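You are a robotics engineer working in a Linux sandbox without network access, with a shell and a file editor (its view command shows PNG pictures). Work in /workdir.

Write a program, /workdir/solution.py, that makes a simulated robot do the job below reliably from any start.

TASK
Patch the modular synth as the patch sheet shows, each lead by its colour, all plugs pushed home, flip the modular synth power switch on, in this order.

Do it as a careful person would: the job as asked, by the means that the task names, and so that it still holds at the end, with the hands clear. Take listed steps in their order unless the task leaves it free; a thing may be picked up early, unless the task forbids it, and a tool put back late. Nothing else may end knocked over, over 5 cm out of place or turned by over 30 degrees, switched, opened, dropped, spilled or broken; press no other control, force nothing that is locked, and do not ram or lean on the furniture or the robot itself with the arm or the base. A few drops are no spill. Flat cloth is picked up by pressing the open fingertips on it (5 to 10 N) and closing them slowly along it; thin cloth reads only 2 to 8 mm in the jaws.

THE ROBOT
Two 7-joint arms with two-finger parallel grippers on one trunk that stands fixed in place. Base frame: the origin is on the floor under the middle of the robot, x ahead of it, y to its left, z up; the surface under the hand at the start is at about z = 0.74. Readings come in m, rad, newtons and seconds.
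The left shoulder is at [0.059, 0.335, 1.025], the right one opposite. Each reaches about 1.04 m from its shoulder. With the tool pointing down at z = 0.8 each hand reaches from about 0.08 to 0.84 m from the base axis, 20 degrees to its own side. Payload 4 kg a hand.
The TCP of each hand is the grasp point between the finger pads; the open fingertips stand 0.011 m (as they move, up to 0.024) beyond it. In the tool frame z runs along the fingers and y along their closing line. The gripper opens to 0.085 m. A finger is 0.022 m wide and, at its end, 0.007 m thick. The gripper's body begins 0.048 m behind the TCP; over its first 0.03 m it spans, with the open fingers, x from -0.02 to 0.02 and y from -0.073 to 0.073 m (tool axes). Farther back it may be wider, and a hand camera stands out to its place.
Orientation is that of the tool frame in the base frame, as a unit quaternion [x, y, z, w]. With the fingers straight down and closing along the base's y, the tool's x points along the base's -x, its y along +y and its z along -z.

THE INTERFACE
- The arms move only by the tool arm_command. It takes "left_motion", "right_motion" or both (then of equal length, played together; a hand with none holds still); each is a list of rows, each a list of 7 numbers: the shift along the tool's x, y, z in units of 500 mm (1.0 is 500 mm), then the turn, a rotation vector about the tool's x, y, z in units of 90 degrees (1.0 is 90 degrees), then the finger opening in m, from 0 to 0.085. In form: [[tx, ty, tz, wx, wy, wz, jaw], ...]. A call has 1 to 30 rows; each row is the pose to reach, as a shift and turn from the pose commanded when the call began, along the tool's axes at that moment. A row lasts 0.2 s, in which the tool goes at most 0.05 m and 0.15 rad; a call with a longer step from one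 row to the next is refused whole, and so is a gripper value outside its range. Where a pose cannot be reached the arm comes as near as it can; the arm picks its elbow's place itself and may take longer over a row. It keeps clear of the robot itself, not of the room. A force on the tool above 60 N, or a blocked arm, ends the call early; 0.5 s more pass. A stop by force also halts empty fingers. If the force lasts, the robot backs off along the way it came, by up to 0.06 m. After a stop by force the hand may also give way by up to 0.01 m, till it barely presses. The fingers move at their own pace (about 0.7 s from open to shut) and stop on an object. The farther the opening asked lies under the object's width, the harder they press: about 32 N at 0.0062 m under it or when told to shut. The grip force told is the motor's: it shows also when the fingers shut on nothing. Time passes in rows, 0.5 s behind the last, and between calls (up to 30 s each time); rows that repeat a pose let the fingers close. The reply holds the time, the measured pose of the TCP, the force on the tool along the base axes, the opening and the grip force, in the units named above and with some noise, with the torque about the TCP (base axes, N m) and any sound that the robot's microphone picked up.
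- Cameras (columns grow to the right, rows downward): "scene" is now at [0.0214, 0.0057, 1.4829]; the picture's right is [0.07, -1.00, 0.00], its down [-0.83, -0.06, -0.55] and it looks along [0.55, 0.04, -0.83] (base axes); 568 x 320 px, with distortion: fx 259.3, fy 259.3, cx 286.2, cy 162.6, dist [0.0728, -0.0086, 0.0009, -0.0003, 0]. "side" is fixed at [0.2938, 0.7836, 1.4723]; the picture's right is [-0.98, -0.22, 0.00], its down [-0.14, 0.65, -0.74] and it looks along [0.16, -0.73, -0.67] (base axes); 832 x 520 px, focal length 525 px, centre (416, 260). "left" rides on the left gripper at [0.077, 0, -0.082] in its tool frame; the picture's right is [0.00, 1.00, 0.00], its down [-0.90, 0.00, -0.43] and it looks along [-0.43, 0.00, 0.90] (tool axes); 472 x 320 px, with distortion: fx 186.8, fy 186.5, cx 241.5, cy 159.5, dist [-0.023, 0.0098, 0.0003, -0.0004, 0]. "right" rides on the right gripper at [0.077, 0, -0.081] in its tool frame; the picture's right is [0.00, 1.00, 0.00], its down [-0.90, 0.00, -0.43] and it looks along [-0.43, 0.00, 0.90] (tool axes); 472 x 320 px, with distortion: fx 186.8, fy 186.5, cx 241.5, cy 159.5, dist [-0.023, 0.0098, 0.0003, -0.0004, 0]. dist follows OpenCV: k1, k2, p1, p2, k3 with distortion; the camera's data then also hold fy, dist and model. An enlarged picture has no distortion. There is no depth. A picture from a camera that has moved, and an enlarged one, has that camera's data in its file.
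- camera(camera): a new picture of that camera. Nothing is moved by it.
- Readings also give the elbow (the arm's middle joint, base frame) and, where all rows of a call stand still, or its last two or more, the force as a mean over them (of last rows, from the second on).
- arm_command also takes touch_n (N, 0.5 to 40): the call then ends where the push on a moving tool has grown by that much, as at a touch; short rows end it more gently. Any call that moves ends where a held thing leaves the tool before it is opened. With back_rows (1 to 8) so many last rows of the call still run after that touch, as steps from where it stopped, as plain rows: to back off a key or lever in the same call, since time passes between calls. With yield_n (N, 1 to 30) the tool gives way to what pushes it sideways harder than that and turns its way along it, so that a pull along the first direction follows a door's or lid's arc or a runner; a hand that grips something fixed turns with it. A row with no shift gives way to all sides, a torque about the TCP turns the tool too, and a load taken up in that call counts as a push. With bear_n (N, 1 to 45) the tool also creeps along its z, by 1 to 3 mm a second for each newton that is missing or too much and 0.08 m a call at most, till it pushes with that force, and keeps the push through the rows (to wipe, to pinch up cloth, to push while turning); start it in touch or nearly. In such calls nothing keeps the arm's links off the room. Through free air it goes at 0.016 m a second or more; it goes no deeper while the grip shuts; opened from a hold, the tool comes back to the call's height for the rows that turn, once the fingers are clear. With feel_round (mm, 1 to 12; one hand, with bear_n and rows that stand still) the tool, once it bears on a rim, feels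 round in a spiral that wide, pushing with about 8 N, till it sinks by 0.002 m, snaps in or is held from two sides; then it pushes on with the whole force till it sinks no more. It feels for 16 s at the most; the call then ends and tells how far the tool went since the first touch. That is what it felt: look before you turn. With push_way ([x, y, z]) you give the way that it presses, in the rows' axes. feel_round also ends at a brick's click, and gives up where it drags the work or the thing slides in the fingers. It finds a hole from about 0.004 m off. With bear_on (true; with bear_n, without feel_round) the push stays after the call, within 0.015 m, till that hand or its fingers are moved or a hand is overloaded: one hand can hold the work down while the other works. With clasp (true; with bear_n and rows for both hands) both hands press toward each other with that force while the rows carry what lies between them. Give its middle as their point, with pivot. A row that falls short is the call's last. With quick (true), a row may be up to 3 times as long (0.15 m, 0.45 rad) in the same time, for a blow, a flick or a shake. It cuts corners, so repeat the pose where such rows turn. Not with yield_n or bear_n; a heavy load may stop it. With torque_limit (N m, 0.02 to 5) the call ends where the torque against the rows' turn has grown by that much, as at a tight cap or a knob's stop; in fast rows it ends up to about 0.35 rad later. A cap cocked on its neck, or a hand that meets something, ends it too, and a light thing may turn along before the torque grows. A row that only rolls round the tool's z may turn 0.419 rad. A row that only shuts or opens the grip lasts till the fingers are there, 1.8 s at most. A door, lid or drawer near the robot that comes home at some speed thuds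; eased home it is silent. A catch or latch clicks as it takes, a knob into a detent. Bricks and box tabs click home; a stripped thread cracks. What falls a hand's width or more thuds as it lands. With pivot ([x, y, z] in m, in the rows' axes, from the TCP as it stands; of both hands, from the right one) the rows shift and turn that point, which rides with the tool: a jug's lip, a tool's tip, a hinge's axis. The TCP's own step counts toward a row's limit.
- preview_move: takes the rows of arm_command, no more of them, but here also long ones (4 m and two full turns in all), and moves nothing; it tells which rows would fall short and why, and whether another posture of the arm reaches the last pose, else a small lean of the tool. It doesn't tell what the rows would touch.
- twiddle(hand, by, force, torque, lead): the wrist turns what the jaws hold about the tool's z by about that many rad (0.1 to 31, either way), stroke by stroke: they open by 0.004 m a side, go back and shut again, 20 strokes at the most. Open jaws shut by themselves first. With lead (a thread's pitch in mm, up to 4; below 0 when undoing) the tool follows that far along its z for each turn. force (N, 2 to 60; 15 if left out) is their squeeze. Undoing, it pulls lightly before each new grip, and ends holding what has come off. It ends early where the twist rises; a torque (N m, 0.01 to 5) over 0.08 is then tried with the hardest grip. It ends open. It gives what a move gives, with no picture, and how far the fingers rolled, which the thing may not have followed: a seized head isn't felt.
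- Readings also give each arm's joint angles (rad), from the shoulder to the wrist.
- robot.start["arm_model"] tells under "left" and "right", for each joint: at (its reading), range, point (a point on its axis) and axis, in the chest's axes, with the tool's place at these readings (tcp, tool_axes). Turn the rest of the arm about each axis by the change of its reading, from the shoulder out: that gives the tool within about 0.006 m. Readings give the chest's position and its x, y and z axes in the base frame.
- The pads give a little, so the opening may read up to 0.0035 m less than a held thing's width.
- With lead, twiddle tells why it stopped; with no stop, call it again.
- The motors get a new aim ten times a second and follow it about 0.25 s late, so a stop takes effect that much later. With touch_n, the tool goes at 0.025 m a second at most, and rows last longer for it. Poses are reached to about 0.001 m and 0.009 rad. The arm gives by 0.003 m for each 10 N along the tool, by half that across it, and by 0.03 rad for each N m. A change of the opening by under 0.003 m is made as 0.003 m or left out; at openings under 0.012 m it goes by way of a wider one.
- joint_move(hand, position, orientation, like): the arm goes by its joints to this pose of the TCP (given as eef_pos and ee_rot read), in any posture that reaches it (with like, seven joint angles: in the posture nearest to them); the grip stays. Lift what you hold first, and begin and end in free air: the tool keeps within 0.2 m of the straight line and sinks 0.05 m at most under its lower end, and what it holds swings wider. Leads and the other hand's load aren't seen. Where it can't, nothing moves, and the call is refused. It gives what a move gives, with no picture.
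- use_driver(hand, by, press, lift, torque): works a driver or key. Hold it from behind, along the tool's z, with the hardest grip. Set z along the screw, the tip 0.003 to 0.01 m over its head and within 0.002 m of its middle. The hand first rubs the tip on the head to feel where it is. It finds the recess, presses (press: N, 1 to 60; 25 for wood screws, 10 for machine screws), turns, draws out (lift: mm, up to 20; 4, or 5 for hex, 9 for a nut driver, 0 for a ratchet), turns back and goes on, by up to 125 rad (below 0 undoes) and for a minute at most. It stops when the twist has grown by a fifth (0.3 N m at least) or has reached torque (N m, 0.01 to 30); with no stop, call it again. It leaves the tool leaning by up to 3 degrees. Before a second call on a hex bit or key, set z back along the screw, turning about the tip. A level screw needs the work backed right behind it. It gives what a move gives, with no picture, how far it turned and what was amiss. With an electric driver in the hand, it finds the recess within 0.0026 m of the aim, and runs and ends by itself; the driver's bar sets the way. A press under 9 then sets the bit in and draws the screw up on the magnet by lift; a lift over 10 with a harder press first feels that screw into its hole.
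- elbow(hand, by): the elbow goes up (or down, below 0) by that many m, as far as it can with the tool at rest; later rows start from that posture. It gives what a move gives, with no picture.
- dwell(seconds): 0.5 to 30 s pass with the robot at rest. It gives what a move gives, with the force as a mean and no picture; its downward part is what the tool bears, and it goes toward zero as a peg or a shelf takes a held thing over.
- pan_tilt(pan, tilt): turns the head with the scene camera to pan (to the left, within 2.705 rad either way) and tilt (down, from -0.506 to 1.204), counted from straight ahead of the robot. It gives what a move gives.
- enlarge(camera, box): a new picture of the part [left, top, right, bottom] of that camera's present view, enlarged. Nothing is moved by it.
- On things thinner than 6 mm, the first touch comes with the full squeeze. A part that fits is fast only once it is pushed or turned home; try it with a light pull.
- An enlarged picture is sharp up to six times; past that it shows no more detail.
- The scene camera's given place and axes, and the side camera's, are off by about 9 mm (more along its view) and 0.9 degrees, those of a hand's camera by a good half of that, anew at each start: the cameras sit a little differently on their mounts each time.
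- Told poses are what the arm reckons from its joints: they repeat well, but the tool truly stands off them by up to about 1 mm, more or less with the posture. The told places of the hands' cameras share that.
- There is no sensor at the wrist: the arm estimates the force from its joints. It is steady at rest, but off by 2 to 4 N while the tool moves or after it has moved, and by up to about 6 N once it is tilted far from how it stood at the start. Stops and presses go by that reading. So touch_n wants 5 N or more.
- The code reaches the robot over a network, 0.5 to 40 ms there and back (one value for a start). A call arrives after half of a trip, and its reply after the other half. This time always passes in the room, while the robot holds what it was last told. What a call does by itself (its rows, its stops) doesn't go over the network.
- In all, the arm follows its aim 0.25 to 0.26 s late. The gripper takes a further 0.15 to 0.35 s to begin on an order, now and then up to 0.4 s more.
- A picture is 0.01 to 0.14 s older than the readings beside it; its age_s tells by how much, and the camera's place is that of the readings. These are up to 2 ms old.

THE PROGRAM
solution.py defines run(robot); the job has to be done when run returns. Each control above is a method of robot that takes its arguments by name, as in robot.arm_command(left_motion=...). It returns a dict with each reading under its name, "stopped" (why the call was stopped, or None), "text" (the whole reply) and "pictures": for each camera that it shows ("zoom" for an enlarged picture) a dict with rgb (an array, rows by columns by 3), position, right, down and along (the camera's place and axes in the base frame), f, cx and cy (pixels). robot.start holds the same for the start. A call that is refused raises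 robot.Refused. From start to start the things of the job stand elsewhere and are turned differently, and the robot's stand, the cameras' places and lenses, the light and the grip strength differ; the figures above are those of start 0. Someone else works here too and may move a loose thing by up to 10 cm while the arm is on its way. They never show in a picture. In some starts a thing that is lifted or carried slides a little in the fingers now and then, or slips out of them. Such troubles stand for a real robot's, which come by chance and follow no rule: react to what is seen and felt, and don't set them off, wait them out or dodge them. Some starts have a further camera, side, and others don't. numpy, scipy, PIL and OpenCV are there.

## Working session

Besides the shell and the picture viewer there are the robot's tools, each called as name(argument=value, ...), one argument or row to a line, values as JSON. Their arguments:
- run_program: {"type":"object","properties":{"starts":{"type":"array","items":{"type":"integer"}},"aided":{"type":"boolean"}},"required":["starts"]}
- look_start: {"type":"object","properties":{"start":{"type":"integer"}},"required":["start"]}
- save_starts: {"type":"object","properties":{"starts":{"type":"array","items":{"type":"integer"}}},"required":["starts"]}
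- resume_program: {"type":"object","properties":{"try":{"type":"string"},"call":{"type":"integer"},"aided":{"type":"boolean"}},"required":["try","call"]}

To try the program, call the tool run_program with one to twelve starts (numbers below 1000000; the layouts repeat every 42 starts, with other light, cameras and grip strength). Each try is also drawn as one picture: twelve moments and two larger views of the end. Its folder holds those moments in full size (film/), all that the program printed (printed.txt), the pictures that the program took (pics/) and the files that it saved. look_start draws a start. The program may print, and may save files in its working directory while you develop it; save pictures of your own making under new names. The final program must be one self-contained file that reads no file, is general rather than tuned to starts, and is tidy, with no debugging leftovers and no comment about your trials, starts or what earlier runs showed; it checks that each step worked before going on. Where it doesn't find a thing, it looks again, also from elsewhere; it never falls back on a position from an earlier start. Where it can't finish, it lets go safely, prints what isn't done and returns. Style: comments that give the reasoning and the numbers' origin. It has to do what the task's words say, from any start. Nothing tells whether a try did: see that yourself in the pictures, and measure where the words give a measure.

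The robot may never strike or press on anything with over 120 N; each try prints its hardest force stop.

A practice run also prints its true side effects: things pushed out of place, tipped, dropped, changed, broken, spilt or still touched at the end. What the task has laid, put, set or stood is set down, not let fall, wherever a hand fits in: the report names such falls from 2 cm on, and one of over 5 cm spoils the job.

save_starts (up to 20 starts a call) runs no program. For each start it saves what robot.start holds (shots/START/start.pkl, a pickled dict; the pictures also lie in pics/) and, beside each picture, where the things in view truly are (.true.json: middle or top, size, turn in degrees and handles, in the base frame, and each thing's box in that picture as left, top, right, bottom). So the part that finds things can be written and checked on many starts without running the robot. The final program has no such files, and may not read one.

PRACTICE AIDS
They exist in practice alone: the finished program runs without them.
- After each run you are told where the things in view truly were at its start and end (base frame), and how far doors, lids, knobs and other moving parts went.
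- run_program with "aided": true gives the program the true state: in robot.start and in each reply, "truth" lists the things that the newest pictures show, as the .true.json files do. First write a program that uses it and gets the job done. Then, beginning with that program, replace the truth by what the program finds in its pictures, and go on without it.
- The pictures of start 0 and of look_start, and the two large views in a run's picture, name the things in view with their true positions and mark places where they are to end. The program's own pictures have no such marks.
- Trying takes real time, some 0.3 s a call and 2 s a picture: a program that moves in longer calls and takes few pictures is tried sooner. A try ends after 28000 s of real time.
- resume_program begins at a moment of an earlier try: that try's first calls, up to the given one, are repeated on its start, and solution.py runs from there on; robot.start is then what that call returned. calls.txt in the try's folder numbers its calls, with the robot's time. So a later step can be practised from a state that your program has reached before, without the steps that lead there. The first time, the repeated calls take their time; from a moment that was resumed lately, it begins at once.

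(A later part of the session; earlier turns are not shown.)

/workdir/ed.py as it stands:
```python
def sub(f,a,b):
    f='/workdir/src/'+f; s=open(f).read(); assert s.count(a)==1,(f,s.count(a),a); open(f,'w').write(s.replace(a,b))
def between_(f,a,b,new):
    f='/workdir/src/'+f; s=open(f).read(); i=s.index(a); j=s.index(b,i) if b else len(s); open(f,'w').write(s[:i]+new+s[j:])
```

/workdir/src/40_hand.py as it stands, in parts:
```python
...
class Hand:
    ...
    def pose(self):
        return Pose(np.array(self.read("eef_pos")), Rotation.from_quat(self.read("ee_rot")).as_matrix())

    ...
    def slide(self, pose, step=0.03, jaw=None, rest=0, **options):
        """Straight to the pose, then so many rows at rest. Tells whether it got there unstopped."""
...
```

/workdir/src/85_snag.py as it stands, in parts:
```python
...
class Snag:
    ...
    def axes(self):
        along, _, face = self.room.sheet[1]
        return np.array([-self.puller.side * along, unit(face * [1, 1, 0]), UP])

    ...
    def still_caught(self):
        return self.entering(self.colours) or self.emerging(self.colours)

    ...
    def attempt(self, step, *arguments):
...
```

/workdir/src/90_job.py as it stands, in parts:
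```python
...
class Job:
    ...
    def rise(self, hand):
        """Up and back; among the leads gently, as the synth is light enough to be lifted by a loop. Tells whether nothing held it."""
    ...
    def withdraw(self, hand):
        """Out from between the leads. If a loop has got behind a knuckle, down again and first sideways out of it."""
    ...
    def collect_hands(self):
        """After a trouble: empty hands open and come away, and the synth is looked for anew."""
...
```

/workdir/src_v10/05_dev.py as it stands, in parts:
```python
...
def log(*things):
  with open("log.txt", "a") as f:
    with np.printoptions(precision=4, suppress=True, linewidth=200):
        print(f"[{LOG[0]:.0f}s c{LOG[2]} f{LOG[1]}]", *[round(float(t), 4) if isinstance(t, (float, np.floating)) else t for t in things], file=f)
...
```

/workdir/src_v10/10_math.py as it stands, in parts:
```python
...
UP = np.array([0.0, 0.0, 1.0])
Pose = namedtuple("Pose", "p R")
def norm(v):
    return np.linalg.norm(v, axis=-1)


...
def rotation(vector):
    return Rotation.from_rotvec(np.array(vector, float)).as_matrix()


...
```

View /workdir/v/a.png

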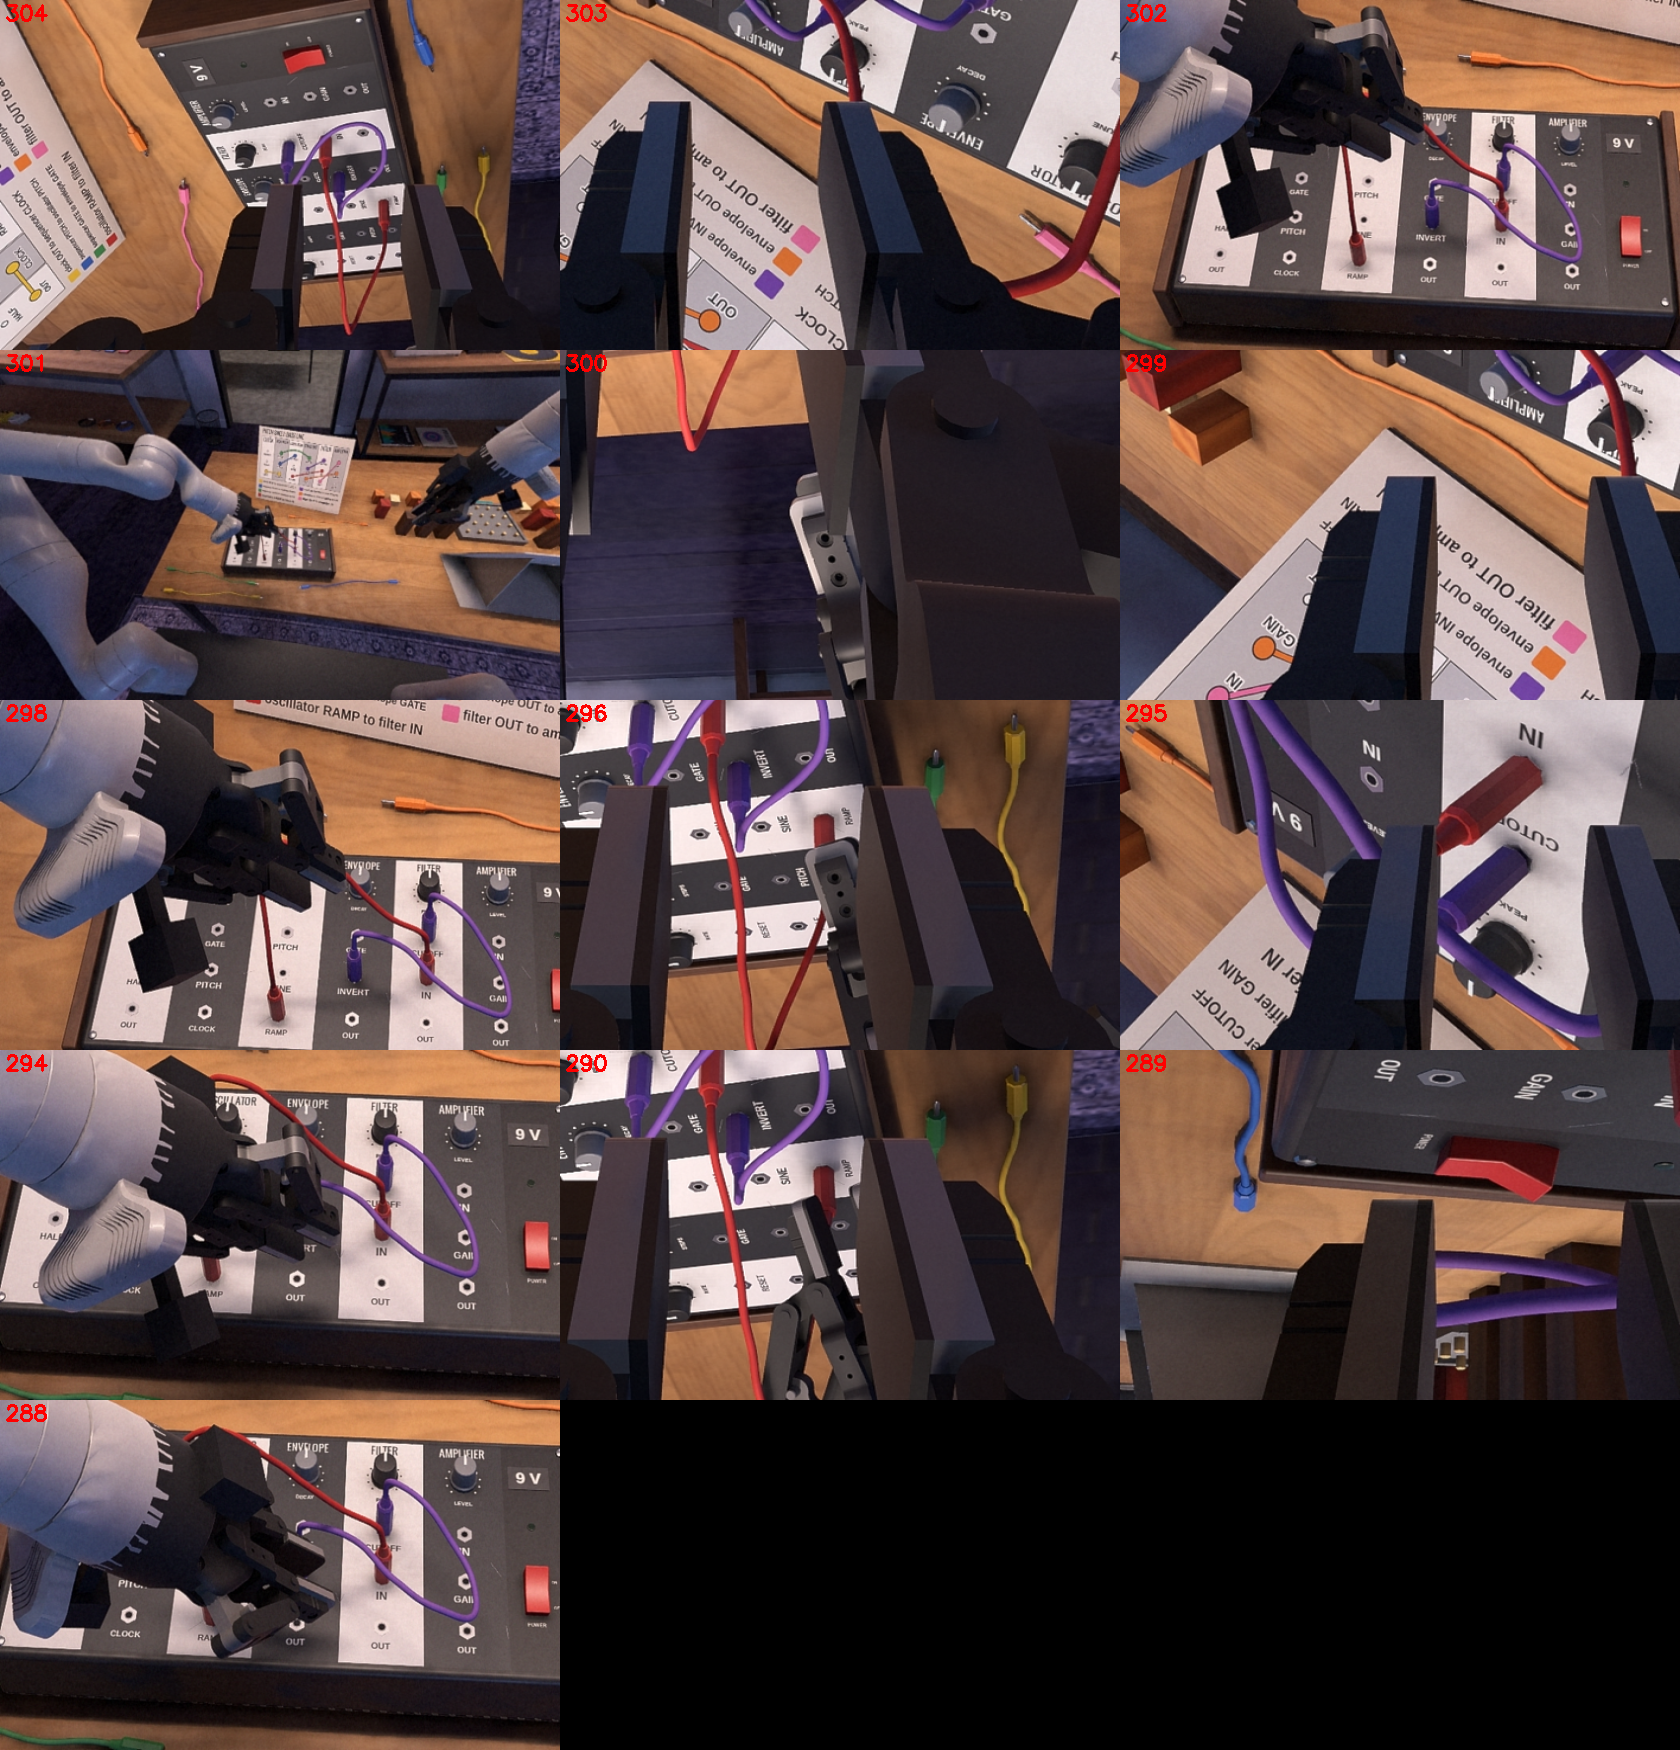

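```bash
cd /workdir && python3 - <<'E'
from ed import *
between_('90_job.py','    def withdraw(self, hand):','    def collect_hands(self):','''    def withdraw(self, hand):
        """Out from between the leads. If a loop has got behind a part that juts from the hand, down again and roll
        that side under; the far side first, as the loops mostly lean away from the hands."""
        start = hand.aim
        for roll in np.sign(start.R[0, 1] + 1e-9) * np.radians([-80, 80]):
            if self.rise(hand):
                return
            log("HOOKED", hand.name, hand.pose.p - start.p, hand.force)
            hand.slide(start, step=0.015)
            hand.slide(Pose(start.p, start.R @ rotation(roll * UP)), touch_n=10)
        self.rise(hand)

''')
E
sed -n '/def withdraw/,/def collect_hands/p' src/90_job.py; python3 sg.py 067_start107 | cut -c1-220 | head -24; cat src/85_snag.py
```

```text
    def withdraw(self, hand):
        """Out from between the leads. If a loop has got behind a part that juts from the hand, down again and roll
        that side under; the far side first, as the loops mostly lean away from the hands."""
        start = hand.aim
        for roll in np.sign(start.R[0, 1] + 1e-9) * np.radians([-80, 80]):
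            if self.rise(hand):
                return
            log("HOOKED", hand.name, hand.pose.p - start.p, hand.force)
            hand.slide(start, step=0.015)
            hand.slide(Pose(start.p, start.R @ rotation(roll * UP)), touch_n=10)
        self.rise(hand)

    def collect_hands(self):
067_start107
c39 emerging {'red': 0.43, 'pink': 1.0}
c46 emerging {'red': 0.37, 'pink': 1.0}
c51 plugs ['pink'] [ 0.115 -0.079 0.002] [-0.162 0.037 0.002] 0.088 0.219 0.084
c51 take right 17.385 [ 0.289 -0.060 -0.955] 0 0.022 [ 0.294 0.028 -0.955]
c69 sheet [ 4 4 -0] -1
c77 pinch 0.004 [2. 0.2 1.2] [ 0.038 -0.953 -0.298] 1:9 3:16 7:20 12:23 19:25 27:29 38:27 50:29 72:21 76:26
c88 STOPPED stopped in row 5 (left hand): the held thing left the tool; the commanded pose is now the measured one 128:1
c107 sheet [-49 -72 0] -6
c110 plugs ['pink'] [ 0.071 -0.063 0.002] [-0.209 0.046 0.002] 0.091 0.174 0.127
c110 TROUBLE the lead under the stand cannot be reached
c120 plugs ['pink'] [ 0.071 -0.063 0.002] [-0.209 0.046 0.002] 0.09 0.174 0.128
c120 TROUBLE the lead under the stand cannot be reached
c130 plugs ['pink'] [ 0.071 -0.063 0.002] [-0.209 0.046 0.002] 0.091 0.174 0.127
c130 TROUBLE the lead under the stand cannot be reached
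c140 plugs ['pink'] [ 0.071 -0.063 0.002] [-0.21 0.046 0.002] 0.091 0.174 0.128
c140 TROUBLE the lead under the stand cannot be reached
c150 plugs ['pink'] [ 0.071 -0.063 0.002] [-0.210 0.046 0.002] 0.09 0.173 0.129
c150 TROUBLE the lead under the stand cannot be reached
c160 plugs ['pink'] [ 0.071 -0.063 0.002] [-0.209 0.046 0.002] 0.091 0.174 0.127
c160 TROUBLE the lead under the stand cannot be reached
c170 plugs ['pink'] [ 0.071 -0.063 0.002] [-0.209 0.046 0.002] 0.091 0.174 0.128
c170 TROUBLE the lead under the stand cannot be reached
c180 plugs ['pink'] [ 0.071 -0.064 0.002] [-0.209 0.046 0.002] 0.091 0.175 0.127
# ---------------------------------------------------------------- a lead under the sheet's stand

CLAMP = 0.045           # how far out from the stand's corner a hand has good room beside the one that stops the stand
LAID = 0.135            # as far out as a plug's rear is laid, since the table may end a hand's length from the stand
MOST_PULL = 34          # N across the fingers; at some 36 N a wrist gives way
MOST_STEPS = 14         # six free a lead if all goes well
LEANING_GRIPS = ((90, False), (90, True), (115, False), (115, True), (140, False), (140, True))


class Snag:
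    """The sheet's stand may be set down on a lead, which is then pinched in the seam between its board and its base
    plate with 10 to 30 N of friction, while the stand itself slides at 2 N and would be tipped over by lifting the lead.
    Pulled by one end, the cable only runs through as through an eyelet. So both strands are laid out past the corner
    and clamped together, and the bight is drawn along the seam and out, while the other hand stops the board's edge.
    Spots are counted from that corner, at a lying cable's height: out along the seam, to the front, and up."""

    def __init__(self, job):
        self.job, self.room = job, job.room
        self.lead = None
        self.depth, self.alongside = 0.0, 0.0       # the cable touches the seam so far inside the corner, and for so long
        for self.puller in job.hands.values():
            self.colours = self.entering(self.emerging(job.patch))
            if self.colours and not self.grazes(self.colours):
                break
            self.colours = []

    @property
    def stopper(self):
        return self.puller.other

    @property
    def axes(self):
        along, _, face = self.room.sheet[1]
        return np.array([-self.puller.side * along, unit(face * [1, 1, 0]), UP])

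    def place(self, spots):
        return self.room.sheet[0] + (np.asarray(spots) + [SHEET[0] / 2, 0, -0.003]) @ self.axes

    def local(self, points):
        return (points - self.place([0, 0, 0])) @ self.axes.T

    def tail(self, plug):
        """The cable it takes from the crossing to a plug; it leaves the plug straight for a finger's width."""
        return norm(plug.at(-BODY - 2 * PAD) - self.place([-self.depth, 0, 0])) + 2 * PAD

    def bearing(self, plug):
        """A plug's angle round the crossing, from the way out towards the front."""
        out, front, _ = self.local(plug.at(-BODY / 2))
        return np.arctan2(front, out + self.depth)

    # -- seeing it

    def strip(self, colours, out, front):
        """Each colour's mask on the table over these ranges, by rows along the longer one."""
        spots = np.stack(np.broadcast_arrays(np.arange(*out, 0.001)[:, None], np.arange(*front, 0.001), 0), -1)
        spots = self.place(spots if len(spots) < spots.shape[1] else spots.transpose(1, 0, 2))
        view = self.job.eyes.zoom("scene", spots.reshape(-1, 3))
        return {colour: view.sample(spots, view.masks[colour]) for colour in colours}

    def emerging(self, colours):
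        """Those of the colours that come out from behind the corner."""
        strips = self.strip(colours, (0.012, 0.022), (-0.1, 0.004))
        log("emerging", {c: round(float(m.max(1).mean()), 2) for c, m in strips.items()})
        return [colour for colour, mask in strips.items() if mask.max(1).mean() > 0.6]

    def entering(self, colours):
        """Those that go in under the board's front. A thin cable's blurred edges pass for the neighbouring
        colour too; its plugs will settle that."""
        strips = self.strip(colours, (-0.2, 0.005), (0.002, 0.007)) if colours else {}
        strips = {colour: mask for colour, mask in strips.items() if mask.max(1).mean() > 0.6}
        if strips:
            # Further out, a strand that arches up may seem to touch the board as well.
            mask = np.max(list(strips.values()), 0)[:, ::-1]
            runs, share = ndimage.label(mask.max(0) > 0.7 * mask.max())[0], mask.mean(0)
            innermost = runs[(share > 0.7 * share.max()) & (runs > 0)].max(initial=1)
            self.depth = max(0.001 * (runs == innermost).argmax() - 0.005, 0.005)
            self.alongside = max(0.001 * (runs == innermost).sum() - 0.006, 0)
            log("crossing", list(strips), self.depth, self.alongside)
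        return list(strips)

    def grazes(self, colours):
        """Whether the cable is seen to run by the corner in one piece."""
        mask = np.max(list(self.strip(colours, (-0.08, 0.02), (-0.05, 0.08)).values()), 0)
        pieces = ndimage.label(ndimage.binary_opening(mask > 0.5, np.ones((2, 2))))[0]
        return bool(set(pieces[0]) & set(pieces[-1]) - {0})

    def still_caught(self):
        return self.entering(self.colours) or self.emerging(self.colours)

    def plugs(self):
        """The outer plug, which lies further back, and the inner one. Near the board or behind
        the synth they may show only to the hand's camera, from low down or from straight above."""
        hand, found = self.puller, {colour: [] for colour in self.colours}
        for tilts, near in itertools.product(((), (45, 60, 30), (-25, -10, 5)), self.place([(0.08, -0.02, 0), (-0.14, 0.04, 0)])):
            camera = hand.name if tilts else "scene"
            if tilts:
                hand.fly_to([self.job.eyes.facing(hand, near, attitude(-hand.side * np.radians(turn), np.radians(tilt)), 0.3)
                             for turn in (20, 0, 40) for tilt in tilts])
            for colour, plugs in found.items():
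                for _, _, plug in Sight(self.job, colour).on_table(camera, [self.room.panel.local(near)[:2]]):
                    if len(plugs) < 2 and all(norm(plug.foot - other.foot) > 0.01 for other in plugs):
                        plugs.append(plug)
                plugs.sort(key=self.bearing)
                if len(plugs) == 2 and (len(found) == 1 or self.local(plugs[0].foot)[1] < 0):
                    self.colours, self.lead = [colour], Lead(self.job, colour, self.job.patch[colour])
                    if self.bearing(plugs[1]) < np.pi / 2:      # it crosses at the end further from the inner plug
                        self.depth, self.alongside = self.depth + self.alongside, 0.0
                    return plugs
        raise Trouble("a plug of the lead under the stand is not to be seen")

    def lines_across(self, plugs):
        """Lines across both strands, short of their plugs, as (skew, the way out at right angles to it, ends)."""
        (out, front, _), along, lines = self.axes, np.arange(-0.12, 0.12, 0.001), []
        view = self.job.eyes.zoom("scene", lattice(self.place([0.06, 0, 0]), (0.12, 0.08, 0), 0.02))
        for skew, x in itertools.product((0, 0.25, 0.5, 0.65, 0.8), np.r_[CLAMP - 0.01, CLAMP - 0.005, CLAMP:0.11:0.01]):
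            away, middle = np.cos(skew) * out + np.sin(skew) * front, self.place([x, 0, 0])
            line = middle + along[:, None] * (np.cos(skew) * front - np.sin(skew) * out)
            cable = ndimage.binary_opening(view.sample(line[None], view.masks[self.colours[0]])[0] > 0.5, [1, 1, 1])
            if (ndimage.label(cable)[1] > 1 or cable.sum() > 7) and min((plug.at(-BODY) - middle) @ away for plug in plugs) > 0.011:
                lines.append((skew, away, line[cable][[0, -1]]))
        return lines

    # -- planning

    def at_edge(self, hand, turns, spot=(0.015, 0, 0)):
        """Options (cost, poses) for shut fingers to reach 20 mm past the board's edge, turned outwards by so many degrees. They come round
        it high and wide, where there is room, and end low: there they stand near the line of the pull and the stand does not swing round."""
        (out, front, _), up, options = self.axes, self.room.sheet[1][1], []
        for (rank, turn), tilt in itertools.product(enumerate(turns), (45, 55, 35, 25, 65)):
            axes = attitude(np.arctan2(front[1], front[0]) + self.puller.side * np.radians(turn), -np.radians(tilt))
            pose = Pose(self.place(spot) + 0.036 * up - (fingertip(0) - 0.02) * axes[:, 2], axes)
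            wide = shifted(pose, 0.02 * up + 0.012 * out)
            near = shifted(wide, -0.04 * axes[:, 2])
            poses = [shifted(near, 0.05 * (front - out) + 0.04 * UP), near, wide, shifted(pose, 0.02 * up), pose]
            planned = hand.plan(poses[:3], alone_from=0, skip="sheet", load=out * (hand is self.stopper))
            if planned and len(hand.chain.postures(pose)):
                options.append((2.5 * rank + 0.3 * planned[0], poses))
        return options

    def stops(self):
        """Turned outwards the stopper reaches further, but the edge may ramp off its fingers; 16 mm higher up it leaves more room."""
        return [(cost + more, poses) for more, spot in ((0, (0.015, 0, 0)), (2, (0.015, -0.008, 0.014)))
                for cost, poses in self.at_edge(self.stopper, (0, 15, 30, 45), spot)]

    def beside(self, stops, pose, overlap=0.004):
        """Those of the stops that leave room for the puller's hand at the pose (the fingers' outlines are too stout); the tighter, the dearer."""
        middles, radii = hand_outline(pose.p[None], pose.R[None], 2 * PLUG_RADIUS)
        rooms = [apart(*hand_outline(np.array([p.p for p in poses]), np.array([p.R for p in poses]), 0), middles[0], radii).min()
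                 for _, poses in stops]
        return [(cost + 300 * max(0, 0.015 - room), poses) for (cost, poses), room in zip(stops, rooms) if room > -overlap]

    def grips(self, hand, plug):
        return self.lead.holds(hand, plug, True, PICK_GRIPS[:2] + LEANING_GRIPS)

    def hauls(self, hand, plug, swings):
        """Options (cost, poses to the plug, Hold, poses with it) for a hard pull at the end of one of the swings. From the body the pads
        slide off at 24 N; shut on the cable behind it, they bear on its shoulder. Fingers that lean over the body must clear its 10 mm."""
        holds = [(cost + 10 + 8 * self.job.troubles, *rest) for cost, *rest in self.grips(hand, plug)]
        for grip in PICK_GRIPS + LEANING_GRIPS[2:]:
            holds += self.lead.holds(hand, plug, True, [grip], BODY + 0.003 + 0.01 * max(0, np.tan(np.radians(grip[0] - 90))))
        return [(cost + more, come, hold, [pose_for(on_way, hold.grip, ahead) for on_way, ahead in course])
                for (cost, come, hold), (more, course) in itertools.product(holds, swings)]

    def round_crossing(self, bearing, length, roll, rise=0.0):
        """(plug, the fingers' way at it) for a plug just over the table, or risen, that points away from the crossing
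        at that bearing, with so much cable. With roll the tool leans towards the robot."""
        out, front, _ = self.axes
        way, rise = np.cos(bearing) * out + np.sin(bearing) * front, rise * abs(np.sin(bearing))
        root = self.place([-self.depth, 0, 0.006 + 0.012 * roll]) + (length - 2 * PAD) * (np.cos(rise) * way + np.sin(rise) * UP)
        ahead = -np.cos(roll) * UP - np.sin(roll) * front
        axis = unit(way - ahead * (way @ ahead))
        return Plug(root + (2 * PAD + BODY) * axis, axis), ahead

    def swings(self, plug, end, rises=(0.3,)):
        """Options (cost, course) to take the plug round the crossing to the bearing end, over the synth if that is in the way.
        The cable keeps 8 mm of slack, so as not to drag the stand."""
        length, options = self.tail(plug) - 0.008, []
        spots = np.linspace((self.bearing(plug), length), (end, min(length, self.depth + LAID)), 5)[1:]
        for roll, rise in itertools.product((0, 0.3, 0.55), rises):
            course = [self.round_crossing(*spot, roll, rise) for spot in spots]
            bodies = np.array([on_way.at(np.linspace(-BODY, PIN, FINGER_BALLS)[:, None]) for on_way, _ in course])
            options.append((2 * roll + rise + 300 * max(0, 0.008 - self.room.clearance(bodies, PLUG_RADIUS).min()), course))
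        return options

    # -- doing it

    def take_along(self, hand, options, lightly=False, load=(0, 0, 0)):
        """Do the best of the options (cost, poses to the plug, Hold, four poses with it, and the haul's end, which is
        only planned for). Tells whether there was one. Taken lightly, a cable alongside stays under the fingertips."""
        planned = hand.best_plan([(cost, come + [shifted(come[1], 0.012 * UP)] + poses, hold) for cost, come, hold, poses in options
                                  if len(hand.chain.postures(poses[-1]))], alone_from=0, skip="sheet", load=load)
        if planned:
            _, postures, (_, poses, hold) = planned
            log("take", hand.name, planned[0], *hold[2:], poses[-1].R[:, 2])
            self.lead.take(postures[0], hold, EMPTY, lightly)
            hand.nudge(0.012 * UP)
            for pose in poses[3:7]:
< truncated lines 235-250 >
... * (MOST_PULL - pull), 0, 0.012) * way, step=0.004, rest=2 if pull < MOST_PULL - 6 else 8)
            travel = [1, -1] @ ([each.pose.p for each in hands] - places) @ way
            pull, borne = ([each.force for each in hands] - forces) @ way * [-1, 1]
            most = max(most, borne)
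            idle += borne < 1.5 and (most > 7 or travel > 0.05)
            log("pull", travel, round(pull, 1), hand.gap, hand.other.force @ self.axes.T)
            if travel > far or idle > 2 or travel < travels[-12] + 0.001 or not moved:
                break
            travels.append(travel)
        self.job.eyes.zoom("scene", lattice(self.place([0, 0, 0]), (0.1, 0.25, 0.02), 0.02))  #DEV
        self.job.eyes.look(hand.other.name)  #DEV
        self.job.survey.zoom_on_sheet("scene", self.room.sheet)  #DEV
        hand.nudge(-0.0015 * max(pull, 0) * way)        # the two arms give 1.5 mm a newton

    def while_at_edge(self, hand, options, step, *arguments):
        planned = hand.best_plan([(cost, poses[:3], poses) for cost, poses in options], 2,
                                 alone_from=1, skip="sheet", load=self.axes[0] * (hand is self.stopper))
        if not planned:
            raise Trouble("the stand's edge cannot be reached")
        poses = planned[2][2]
        log("stop", hand.name, planned[2][0], poses[-1].R[:, 2] @ self.axes.T)
        hand.fly(planned[1][0])
        hand.grip(0)
        for pose in poses[1:]:
            hand.slide(pose, step=0.012)
        checkpoint(self.job, "stopped")  #DEV
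        try:
            step(*arguments)
        finally:
            moved = hand.aim.p - poses[-1].p
            for pose in poses[-2::-1]:
                hand.slide(shifted(pose, moved), step=0.015)
            self.job.withdraw(hand)
            self.job.park(hand)

    def haul_out(self, far):
        """The puller hauls along the seam, a little backwards to stay clear of it, while the other hand stops the board."""
        self.job.survey.follow_sheet()
        stops = self.beside(self.stops(), self.puller.pose, 0.011)     # the stand may have slid since this was planned
        self.while_at_edge(self.stopper, stops, self.haul, self.puller, unit([1, -0.04, 0]) @ self.axes, far)

    def push_corner(self, by):
        """Inwards and to the front by its edge, which undoes the shift that a haul gives it, or backwards by its face."""
        hand, (out, front, _) = self.puller, self.axes

        def push(gap):
            hand.nudge(by + gap, touch_n=15)
            hand.nudge(-gap / 2)

        log("shove", by @ self.axes.T)
        if by @ out < -0.4 * norm(by):
            self.while_at_edge(hand, self.at_edge(hand, (-30, -15, -45, 0)), push, -0.008 * out)
        else:
            self.while_at_edge(hand, self.at_edge(hand, (0, -15, -30), (-0.035, 0.04, 0)), push, -0.014 * front)

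    def lay(self, plug, front):
        """Out past the corner, with its rear so far to the front; a strand that has little to spare is drawn taut.
        Tells whether the plug could be reached."""
        hand, length, options = self.puller, min(self.tail(plug), self.depth + LAID), []
        bearing = np.arcsin(np.clip(front / length, -0.6, 0.6))
        taut = 0.016 * (length < self.depth + CLAMP + 0.03) * np.array([np.cos(bearing), np.sin(bearing), 0]) @ self.axes
        for (cost, come, hold), (more, course) in itertools.product(self.grips(hand, plug), self.swings(plug, bearing, (0.3, 0.8, 1.2))):
            poses = [pose_for(on_way, hold.grip, ahead) for on_way, ahead in course]
            options.append((cost + more, come, hold, poses + [shifted(poses[-1], taut)]))
        crowding = self.lead.sight.crowding(self.job.eyes.zoom("scene", plug.surroundings(0.05)), plug)
        log("crowding", crowding)
        if not self.take_along(hand, options, crowding > 0.14):
            return False
        hand.nudge(taut, step=0.008)
        self.leave(hand)
        return True

    def tow(self, far):
        """The outer strand, led round the corner, takes that along to the front. Then it is laid straight out again."""
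        hand, plug, corner, front, options = self.puller, self.plugs()[0], self.place([0, 0, 0]), self.axes[1], []
        for (cost, come, hold), (more, course) in itertools.product(self.grips(hand, plug), self.swings(plug, 0.6)):
            poses = [pose_for(on_way, hold.grip, ahead) for on_way, ahead in course]
            options.append((cost + more, come, hold, poses + [shifted(poses[-1], 0.08 * front)]))
        if not self.take_along(hand, options):
            raise Trouble("the lead under the stand cannot be reached")
        for _ in range(6):
            self.job.survey.follow_sheet()
            short = far - (self.place([0, 0, 0]) - corner) @ front
            log("tow", short)
            if short < 0.01 or not hand.nudge(min(short, 0.025) * front, step=0.008):
                break
        held = hand.held.to_room(hand.pose)
        hub = self.place([-self.depth, 0, 0])
        for share in (1, 0.7, 0.4):
            straight = turned(shifted(hand.aim, -0.008 * held.axis), -share * hand.side * self.bearing(held) * UP, hub)
            if hand.plan([straight], from_here=True, skip="sheet"):
                hand.slide(straight, step=0.012)
                break
        self.leave(hand)

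    def lengthen_outer(self, plug, by):
        hand, stops, options = self.puller, self.stops(), []
        for cost, come, hold, poses in self.hauls(hand, plug, self.swings(plug, -0.08)):
            cost += min((stop[0] for stop in self.beside(stops, poses[-1])), default=np.inf)
            if cost < np.inf:
                options.append((cost, come, hold, poses + [shifted(poses[-1], (by + 0.03) * self.axes[0])]))
        if not self.take_along(hand, options, load=self.axes[0]):
            return self.lay(plug, 0.035)    # pointing more to the front, it can be taken with the tool leaning away from the stopper
        self.haul_out(by + 0.015)       # the slack and the stop's play come first
        self.leave(hand)

    def while_pinching(self, step, *arguments):
        """The puller takes the board by its edge, 20 mm deep."""
        self.job.survey.follow_sheet()
        hand, (_, up, face), options = self.puller, self.room.sheet[1], []
        for skew, tilt, side in itertools.product((0, 0.07, 0.14, 0.21), np.radians((35, 20, 50)), (1, -1)):
            # Askew the arm reaches further, and the stand turns a little in the fingers.
            ahead = -np.cos(tilt) * self.axes[0] - np.sin(tilt) * up
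            axes = rotation(hand.side * skew * UP) @ frame(ahead, side * np.cross(face, ahead))
            pose = Pose(self.place([-0.02, 0, 0]) + 0.045 * up - fingertip(0) * axes[:, 2], axes)
            options.append((len(options) / 2, [shifted(pose, -0.07 * axes[:, 2]), shifted(pose, -0.04 * axes[:, 2])], pose))
        planned = hand.best_plan(options, skip="sheet")
        if not planned:
            raise Trouble("the stand cannot be held")
        hand.fly(planned[1][0])
        hand.grip(0.036)
        hand.slide(planned[2][2], step=0.015)
        hand.grip(0)
        log("pinch", hand.gap, hand.force, hand.aim.R[:, 2])
        try:
            if hand.gap > EMPTY:
                step(*arguments)
        finally:
            hand.grip(0.036)
            hand.nudge(-0.07 * hand.aim.R[:, 2])

    def lengthen_inner(self, plug, by):
        """The hands trade parts: one holds the stand, the other draws cable through to the front."""
        hand = self.stopper
        for by in (by, by / 2):     # the synth may be in the way
            options = []
            for angle in np.radians((135, 150)):
                begin, end = (self.round_crossing(angle, self.tail(plug) + more, 0.3, 0.1) for more in (-0.008, by + 0.02))
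                options += [(*option, poses + [shifted(poses[-1], end[0].foot - begin[0].foot)])
                            for *option, poses in self.hauls(hand, plug, [(4 * angle, [begin] * 4)])]
            if self.take_along(hand, options):
                way = unit((hand.held.to_room(hand.pose).at(-BODY) - self.place([-self.depth, 0, 0])) * [1, 1, 0])
                self.while_pinching(self.haul, hand, way, by + 0.008)
                return self.leave(hand)
        raise Trouble("the lead under the stand cannot be reached")

    def draw_out(self, plugs):
        """The tool leans outwards, away from the stopper; where it cannot reach so, also towards the robot.
        Tells whether the strands lay so that it could be tried."""
        hand, (out, front, _), stops, options = self.puller, self.axes, self.stops(), []
        for (skew, away, ends), lean, side in itertools.product(self.lines_across(plugs), (0.9, 0.7, 1.05), (1, -1)):
            spare = (JAW_WIDE - norm(ends[1] - ends[0])) / 2
            # A strand that arches over the table seems to lie further back than it does.
            middle = ends.mean(0) + np.clip(spare - 0.005, 0, 0.005) * unit(ends[1] - ends[0]) - 0.002 * UP
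            axes = frame(-np.cos(lean) * UP - np.sin(lean) * away, side * UP)
            pose = Pose(middle - axes @ [-side * PAD, 0, fingertip(JAW_WIDE)], axes)       # by the fingertips' lowest edge
            onto_seam = -(0.004 + self.local(middle)[1]) * front
            cost = min((stop[0] for stop in self.beside(stops, shifted(pose, onto_seam))), default=np.inf)
            if spare > 0.004 and cost < np.inf:
                poses = [shifted(pose, 0.08 * UP), shifted(pose, 0.008 * UP), shifted(pose, 0.008 * UP + onto_seam + (self.depth + 0.06) * out)]
                options.append((cost + 6 * skew + 300 * max(0, 0.015 - spare), poses, pose, onto_seam))
        hand.grip(JAW_WIDE)
        planned = hand.best_plan([option for option in options if len(hand.chain.postures(option[1][-1]))], skip="sheet", load=out)
        if not planned:
            return False
        _, postures, (_, poses, pose, onto_seam) = planned
        log("clamp", planned[0], self.local(pose.p), pose.R[:, 2])
        hand.fly(postures[0], other_idle=True)
        hand.slide(poses[1])
        self.job.eyes.look(hand.name)  #DEV
        hand.slide(shifted(pose, -0.008 * UP), touch_n=6)
        hand.nudge(0.0012 * UP)
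        hand.grip_in_place(np.r_[JAW_WIDE - 0.012:0.018:-0.012, 0])
        log("both", hand.gap, hand.force)
        self.job.eyes.look(hand.name)  #DEV
        if hand.gap < EMPTY:
            raise Trouble("the fingers missed the strands")
        hand.nudge(0.001 * UP + onto_seam, step=0.008)
        start = hand.aim
        self.haul_out(self.depth + 0.09)
        self.job.survey.follow_sheet()
        # Back from the table's end, and once it is free, clear of the stand.
        self.colours = self.still_caught()
        aside = np.zeros(3) if self.colours else 0.045 * front + 0.012 * UP
        hand.nudge(aside, step=0.01)
        hand.slide(shifted(start, aside * [1, 1, 0]), step=0.012)
        self.leave(hand)
        return True

    def step(self):
        outer, inner = self.plugs()
        log("plugs", self.colours, self.local(outer.at(-BODY)), self.local(inner.at(-BODY)), self.depth, self.tail(outer), self.tail(inner))
        (outer_out, outer_front, _), (inner_out, inner_front, _) = (self.local(plug.at(-BODY)) for plug in (outer, inner))
        enough = min(self.depth + CLAMP + 0.035, CABLE / 2)     # for a strand to be clamped short of its plug
        spare = min(CABLE - enough - 0.01, self.depth + LAID + 0.02) - self.tail(outer)
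        beside_outer, beside_inner = max(outer_front + 0.025, 0.01), min(inner_front - 0.025, -0.01)
        if self.bearing(inner) > np.radians(70) and self.tail(inner) < enough - 0.01:
            self.lengthen_inner(inner, enough + 0.01 - self.tail(inner))
        elif self.bearing(outer) > np.radians(25) and self.tail(outer) > enough and self.lay(outer, -0.01):
            return      # out of the inner one's way
        elif self.bearing(inner) > np.radians(45) and self.lay(inner, beside_outer):
            return      # so it crosses the seam squarely, and runs through at half the force
        elif spare > 0.025 and self.tail(outer) < enough + 0.015:
            self.lengthen_outer(outer, spare)
        elif not self.draw_out((outer, inner)):
            inner_amiss = inner_front - beside_outer + 2 * max(0, CLAMP + 0.015 - inner_out)
            outer_amiss = beside_inner - outer_front + 2 * max(0, CLAMP + 0.015 - outer_out)
            self.lay(*((inner, beside_outer) if inner_amiss > outer_amiss - 0.005 else (outer, beside_inner)))

    def attempt(self, step, *arguments):
        self.room.berth = -0.008        # the fingers may brush the stand; their outline is that much too stout
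        if not self.job.attempt(step, *arguments):
            self.job.troubles += 1
            for hand in self.job.hands.values():
                hand.held = None
            self.job.collect_hands()
        self.job.clear_hands()
        self.room.berth = SHEET_BERTH
        self.job.survey.follow_sheet()

    def put_back(self, found):
        """The stand to within 30 mm of where it was found: by the edge on the side that it has gone to, or else
        by the corner that has come further forward, which takes the middle along by half."""
        for _ in range(5):
            along, _, face = found[1]
            way = found[0] - self.room.sheet[0]
            aside, back = way @ along, -way @ unit(face * [1, 1, 0])
            if norm(way) < 0.03 or max(abs(aside), back) < 0.02:
                break
            by_edge = abs(aside) > back
            self.puller = self.job.hands["left" if (aside if by_edge else -self.room.sheet[1][0] @ face) > 0 else "right"]
            self.attempt(self.push_corner, aside * along if by_edge else -min(1.5 * back, 0.06) * self.axes[1])

    def free(self):
        """Each step goes by where the plugs are seen to lie. Where the corner is too far off for the stopper
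        to stand square to it, it is brought nearer: towed, if there is room behind the synth, or else pushed inwards."""
        if not self.colours:
            return
        found, by = self.room.sheet, np.zeros(3)
        corner = self.place([0, 0, 0])
        if not self.at_edge(self.stopper, (0,)):
            room = self.room.panel.local(corner)[1] - 0.2
            if room > 0.08:
                self.attempt(self.tow, 0.08)
            else:
                by = [-0.025, np.clip(room, 0, 0.04), 0]
        corner = self.place(by)
        for _ in range(MOST_STEPS):
            self.colours = self.still_caught()
            way = corner - self.place([0, 0, 0])
            if self.colours and norm(way) > 0.024 and way @ self.axes[0] < -0.4 * norm(way):
                self.attempt(self.push_corner, way)
                self.colours = self.still_caught()
            if not self.colours:
                break
            checkpoint(self.job, "snag")  #DEV
            self.attempt(self.step)
        self.colours = self.still_caught()
        self.put_back(found)
```

```bash
cd /workdir && python3 - <<'E'
from ed import *
sub('85_snag.py','''            if self.colours and norm(way) > 0.024 and way @ self.axes[0] < -0.4 * norm(way):
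                self.attempt(self.push_corner, way)
                self.colours = self.still_caught()
''','''            if way @ self.axes[0] > -0.4 * norm(way):       # not gone outwards; but come forward, it shuts the inner plug in
                way = np.clip(way @ self.axes[1] + 0.01, -0.06, 0) * self.axes[1]
            if self.colours and norm(way) > 0.024:
                self.attempt(self.push_corner, way)
                self.colours = self.still_caught()
''')
E
grep -nE "log\(|shot\(|checkpoint\(|#DEV|N_LEADS|restore\(|PINS|LOG" src/[1-9]*.py | grep -vE "^\S+\s+(log|shot|checkpoint)\(.*\)(  #DEV)?$" | cut -c1-190; python3 -c "import pyflakes" ; python3 -c "import pylint"; python3 --version; wc -l src/*.py
```

```text
src/50_view.py:53:        r, g, b = np.moveaxis(np.log((rgb + np.float32(5)) / (self.white + 5)), -1, 0)
src/50_view.py:87:        logs = np.log(self.rgb + np.float32(12))
src/50_view.py:146:    bright = np.log(view.rgb.min(2) + np.float32(12))
src/55_sheet.py:22:    pale = np.log(cv2.dilate(view.rgb.min(2), np.ones((2, 2), np.uint8)) + np.float32(12))
src/60_plug.py:103:        strip = np.log(view.sample(plug.at(along[..., None]) + offsets[:, None] * aside, view.rgb.astype(np.float32)) + 15)
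src/78_sight.py:19:        for find in found:  #DEV
src/78_sight.py:133:        for score, plug, agree in found:  #DEV
src/78_sight.py:134:            grip = plug.to_tool(pose)  #DEV
src/85_snag.py:222:        self.job.eyes.zoom("scene", lattice(self.place([0, 0, 0]), (0.1, 0.25, 0.02), 0.02))  #DEV
src/85_snag.py:223:        self.job.eyes.look(hand.other.name)  #DEV
src/85_snag.py:224:        self.job.survey.zoom_on_sheet("scene", self.room.sheet)  #DEV
src/85_snag.py:382:        self.job.eyes.look(hand.name)  #DEV
src/85_snag.py:387:        self.job.eyes.look(hand.name)  #DEV
src/90_job.py:43:        LOG[0] = self.reading["time_s"]  #DEV
src/90_job.py:44:        if sounds: log("HEARD", sounds)  #DEV
src/90_job.py:45:        if reply["stopped"] and "touch" not in str(arguments) and "feel" not in str(arguments): log("STOPPED", reply["stopped"])  #DEV
src/90_job.py:170:        return [colour for colour in patching_order(self.patch)[:N_LEADS] if not self.home.issuperset(self.patch[colour])]
src/90_job.py:173:        if not restore(self):  #DEV
src/90_job.py:178:          if not N_LEADS: return  #DEV
src/90_job.py:196:    robot = Counted(robot)  #DEV
src/90_job.py:203:    job.eyes.look("scene")  #DEV
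src/90_job.py:204:    job.eyes.zooms(job.room.panel.place(lattice(np.array([0.04, 0, 0.03]), (0.2, 0.1, 0.06), 0.02)))  #DEV
Python 3.13.15
    54 src/00_head.py
    56 src/05_dev.py
    61 src/10_math.py
    79 src/20_kin.py
   165 src/30_room.py
   220 src/40_hand.py
   216 src/50_view.py
    75 src/55_sheet.py
   211 src/60_plug.py
    65 src/70_eyes.py
   131 src/72_survey.py
    67 src/75_grips.py
   155 src/78_sight.py
   490 src/80_lead.py
   474 src/85_snag.py
   205 src/90_job.py
  2724 totalTraceback (most recent call last):
  File "<string>", line 1, in <module>
    import pyflakes
ModuleNotFoundError: No module named 'pyflakes'
Traceback (most recent call last):
  File "<string>", line 1, in <module>
    import pylint
ModuleNotFoundError: No module named 'pylint'
```

```bash
cd /workdir && sed -n '/def take_along/,/def while_at_edge/p' src/85_snag.py | sed -n 10,36p; cat src/72_survey.py
```

```text
            hand.nudge(0.012 * UP)
            for pose in poses[3:7]:
                hand.slide(pose, step=0.012)
        return bool(planned)

    def leave(self, hand):
        hand.held = None
        hand.grip(JAW_NARROW + 0.008)
        hand.nudge(-0.02 * hand.aim.R[:, 2], step=0.01)
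        self.job.withdraw(hand)

    def haul(self, hand, way, far):
        """So far, in steps of 12 mm; near the most that a wrist bears, in small ones that let the cable creep. Then take the load off.
        Once the other hand bears nothing, the cable is free or the stand has got away: two more steps will do."""
        hands, pull, most, idle, travels = (hand, hand.other), 0, 0, 0, [-np.inf] * 12
        places, forces = np.array([each.pose.p for each in hands]), np.array([each.force for each in hands])
        for _ in range(60):
            moved = hand.nudge(np.clip(0.002 * (MOST_PULL - pull), 0, 0.012) * way, step=0.004, rest=2 if pull < MOST_PULL - 6 else 8)
            travel = [1, -1] @ ([each.pose.p for each in hands] - places) @ way
            pull, borne = ([each.force for each in hands] - forces) @ way * [-1, 1]
            most = max(most, borne)
            idle += borne < 1.5 and (most > 7 or travel > 0.05)
            log("pull", travel, round(pull, 1), hand.gap, hand.other.force @ self.axes.T)
            if travel > far or idle > 2 or travel < travels[-12] + 0.001 or not moved:
                break
            travels.append(travel)
        self.job.eyes.zoom("scene", lattice(self.place([0, 0, 0]), (0.1, 0.25, 0.02), 0.02))  #DEV
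# ---------------------------------------------------------------- the survey

class Survey:
    """Finds the synth and the sheet and keeps track of them, calibrates the cameras and reads the sheet."""

    def __init__(self, job):
        self.job, self.eyes, self.room = job, job.eyes, job.room

    def zoom_on(self, camera, panel):
        return self.eyes.zoom(camera, panel.place(lattice(np.zeros(3), (0.17, 0.1, 0), 0.01)))

    def find_synth(self):
        """Roughly, with the head's camera; if it is not in sight, the head looks round the table."""
        panel = find_panel(self.eyes.look("scene"))
        for y in (0, 0.35, -0.35):
            panel = panel or find_panel(self.eyes.turn_head(np.array([0.55, y, TABLE_Z])))
        if not panel:
            raise Trouble("the synth is not to be seen")
        self.room.panel = panel
        # Aimed a little behind the panel, the head has the leads and the sheet in view too.
        self.room.sheet = find_sheet(self.eyes.turn_head(panel.place([0.05, 0.06, 0])), self.room)

    def calibrate(self):
        """The cameras sit some 6 mm and half a degree off their told places, and a jack forgives under 2 mm.
        Views of the panel from differently turned hands tell each camera's error from the panel's own place."""
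        views = []
        for hand in self.job.hands.values():
            taken = 0
            for u, heading, tilt, distance in ((0.0, -10, -15, 0.26), (-0.08, 45, -5, 0.23), (-0.05, -60, 15, 0.21),
                                               (-0.06, -90, 30, 0.21), (0.0, -35, -10, 0.22), (-0.05, 20, 15, 0.22)):
                axes = attitude(np.radians(heading) * hand.side, np.radians(tilt))
                try:
                    hand.fly_to([self.eyes.facing(hand, self.room.panel.place([u * hand.side, 0, 0]), axes, distance)])
                except Trouble:
                    continue
                views.append(self.eyes.look(hand.name))
                if len(views) == 1:
                    self.room.panel = find_panel(views[0], self.room.panel) or self.room.panel
                taken += 1
                if taken == 4:
                    break
            self.job.park(hand)
            if taken < 2:
                raise Trouble(f"the {hand.name} hand cannot look at the panel")
        hands = {name: np.zeros(6) for name in self.job.hands}
        # A wide search gets there from further off, a narrow one meets fewer false edges: the better fit counts.
        panel, mounts, agreed = max((fit_panel(views, self.room.panel, hands, (wide, 0.018, 0.012, 0.008, 0.004, 0.002))
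                                     for wide in (0.018, 0.025)), key=lambda fit: fit[2])
        for view in views:
            view.remount(mounts[view.camera])
        # The head's camera may be 30 mm off at the panel: begin from where it sees the stripes itself.
        scene = self.zoom_on("scene", self.room.panel)
        offset = panel.origin - (find_panel(self.eyes.lenses["scene"], panel) or panel).origin
        _, head, head_agreed = fit_panel([scene], panel, {"scene": np.r_[offset @ scene.R, 0, 0, 0]}, (0.02, 0.008, 0.004, 0.002), 1e-5)
        log("calibrated", panel.origin, panel.yaw, agreed, head_agreed, {k: v * 1e3 for k, v in {**mounts, **head}.items()})
        if min(agreed, head_agreed) < 0.7:
            raise Trouble("the cameras could not be calibrated")
        self.room.panel = panel
        self.eyes.mounts.update(mounts, **head)
        self.eyes.learn_whites(views + [scene], panel)

    def refit(self, views, panel):
        """Take the panel to be where the views show it, within 10 mm of the given one, if they show it well enough."""
        height = self.room.panel.origin[2]
        panel, _, agreed = fit_panel(views, Panel((*panel.origin[:2], height), panel.yaw), {}, (0.01, 0.005, 0.002), 0.005, lift_play=1e-4)
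        log("synth", [v.camera for v in views], (panel.origin - self.room.panel.origin) * 1e3, panel.yaw - self.room.panel.yaw, agreed)
        if agreed > 0.3:    # leads, fingers and their shadows hide up to half of the rims
            self.room.panel = panel
        return agreed > 0.3

    def follow_synth(self):
        """The synth stands loose: 7 N sideways slide it, and someone may move it."""
        if not self.refit([self.zoom_on("scene", self.room.panel)], self.room.panel):
            for camera in self.eyes.mounts:
                panel = find_panel(self.eyes.look(camera), self.room.panel, 0.15, 24)
                if panel and self.refit([self.zoom_on(camera, panel)], panel):
                    break

    def zoom_on_sheet(self, camera, sheet):
        return self.eyes.zoom(camera, sheet[0] + on_sheet([-0.08, 1.08], [[-0.08], [1.08]]).reshape(-1, 3) @ sheet[1])

    def follow_sheet(self):
        """Its stand is loose too. A place that is further off than someone would move it is a false find."""
        sheet = find_sheet(self.eyes.look("scene"), self.room)
        sheet = fit_sheet(self.zoom_on_sheet("scene", sheet), sheet)
        log("sheet", (sheet[0] - self.room.sheet[0]) * 1e3, np.degrees(np.arcsin(np.cross(self.room.sheet[1][0], sheet[1][0])[2])))
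        if norm(sheet[0] - self.room.sheet[0]) < 0.15:
            self.room.sheet = sheet

    def register(self):
        """The hand cameras' errors as the arms now stand, found on the panel itself, so that the arms' own
        errors of about 1 mm drop out."""
        panel = self.room.panel
        views = [self.eyes.look(name) for name in self.job.hands if self.eyes.lens(name).shows(panel.place(plate_rims()[0])).mean() > 0.3]
        if not views or not self.refit(views, panel):
            raise Trouble("the synth is not where it was")
        mounts = dict(self.eyes.mounts)
        for view in views:
            _, fitted, agreed = fit_panel([view], self.room.panel, {view.camera: mounts[view.camera]}, (0.004, 0.002), 1e-6, 0.002)
            log("registered", view.camera, (fitted[view.camera] - mounts[view.camera]) * 1e3, agreed)
            mounts.update(fitted if agreed > 0.3 else {})
        return mounts

    def read_patch(self):
        """With the head's camera, and failing that with a hand's from near by."""
        for hand in (None, None, *self.job.hands.values()):
            self.room.sheet = find_sheet(self.eyes.look("scene"), self.room)
            foot, axes = self.room.sheet
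            if hand:
                tool = attitude(np.arctan2(-axes[2, 1], -axes[2, 0]), np.radians(25))
                hand.fly_to([self.eyes.facing(hand, foot + 0.14 * axes[1], tool, d) for d in (0.36, 0.32, 0.4)])
            view = self.zoom_on_sheet(hand.name if hand else "scene", self.room.sheet)
            sheet = fit_sheet(view, self.room.sheet)
            patch = read_sheet(view, sheet)
            if hand:
                self.job.park(hand)
            if patch:
                self.room.sheet = sheet
                return patch
        raise Trouble("the patch sheet could not be read")

    def lamp_lit(self):
        """Lit, the power lamp (4 mm) outshines the white plates; unlit it has under half their brightness."""
        panel = self.room.panel
        spots = panel.place(lattice(np.array([*LAMP, 0.002]), (0.006, 0.006, 0), 0.0005)).reshape(25, 25, 3)
        views = self.eyes.zooms(spots.reshape(-1, 3))
        shine = [cv2.erode(view.sample(spots)[..., 1], np.ones((5, 5), np.uint8)).max() / min(view.white[1], 235) for view in views]
        log("LAMP", [v.camera for v in views], shine)
        return max(shine, default=0) > 0.9
```

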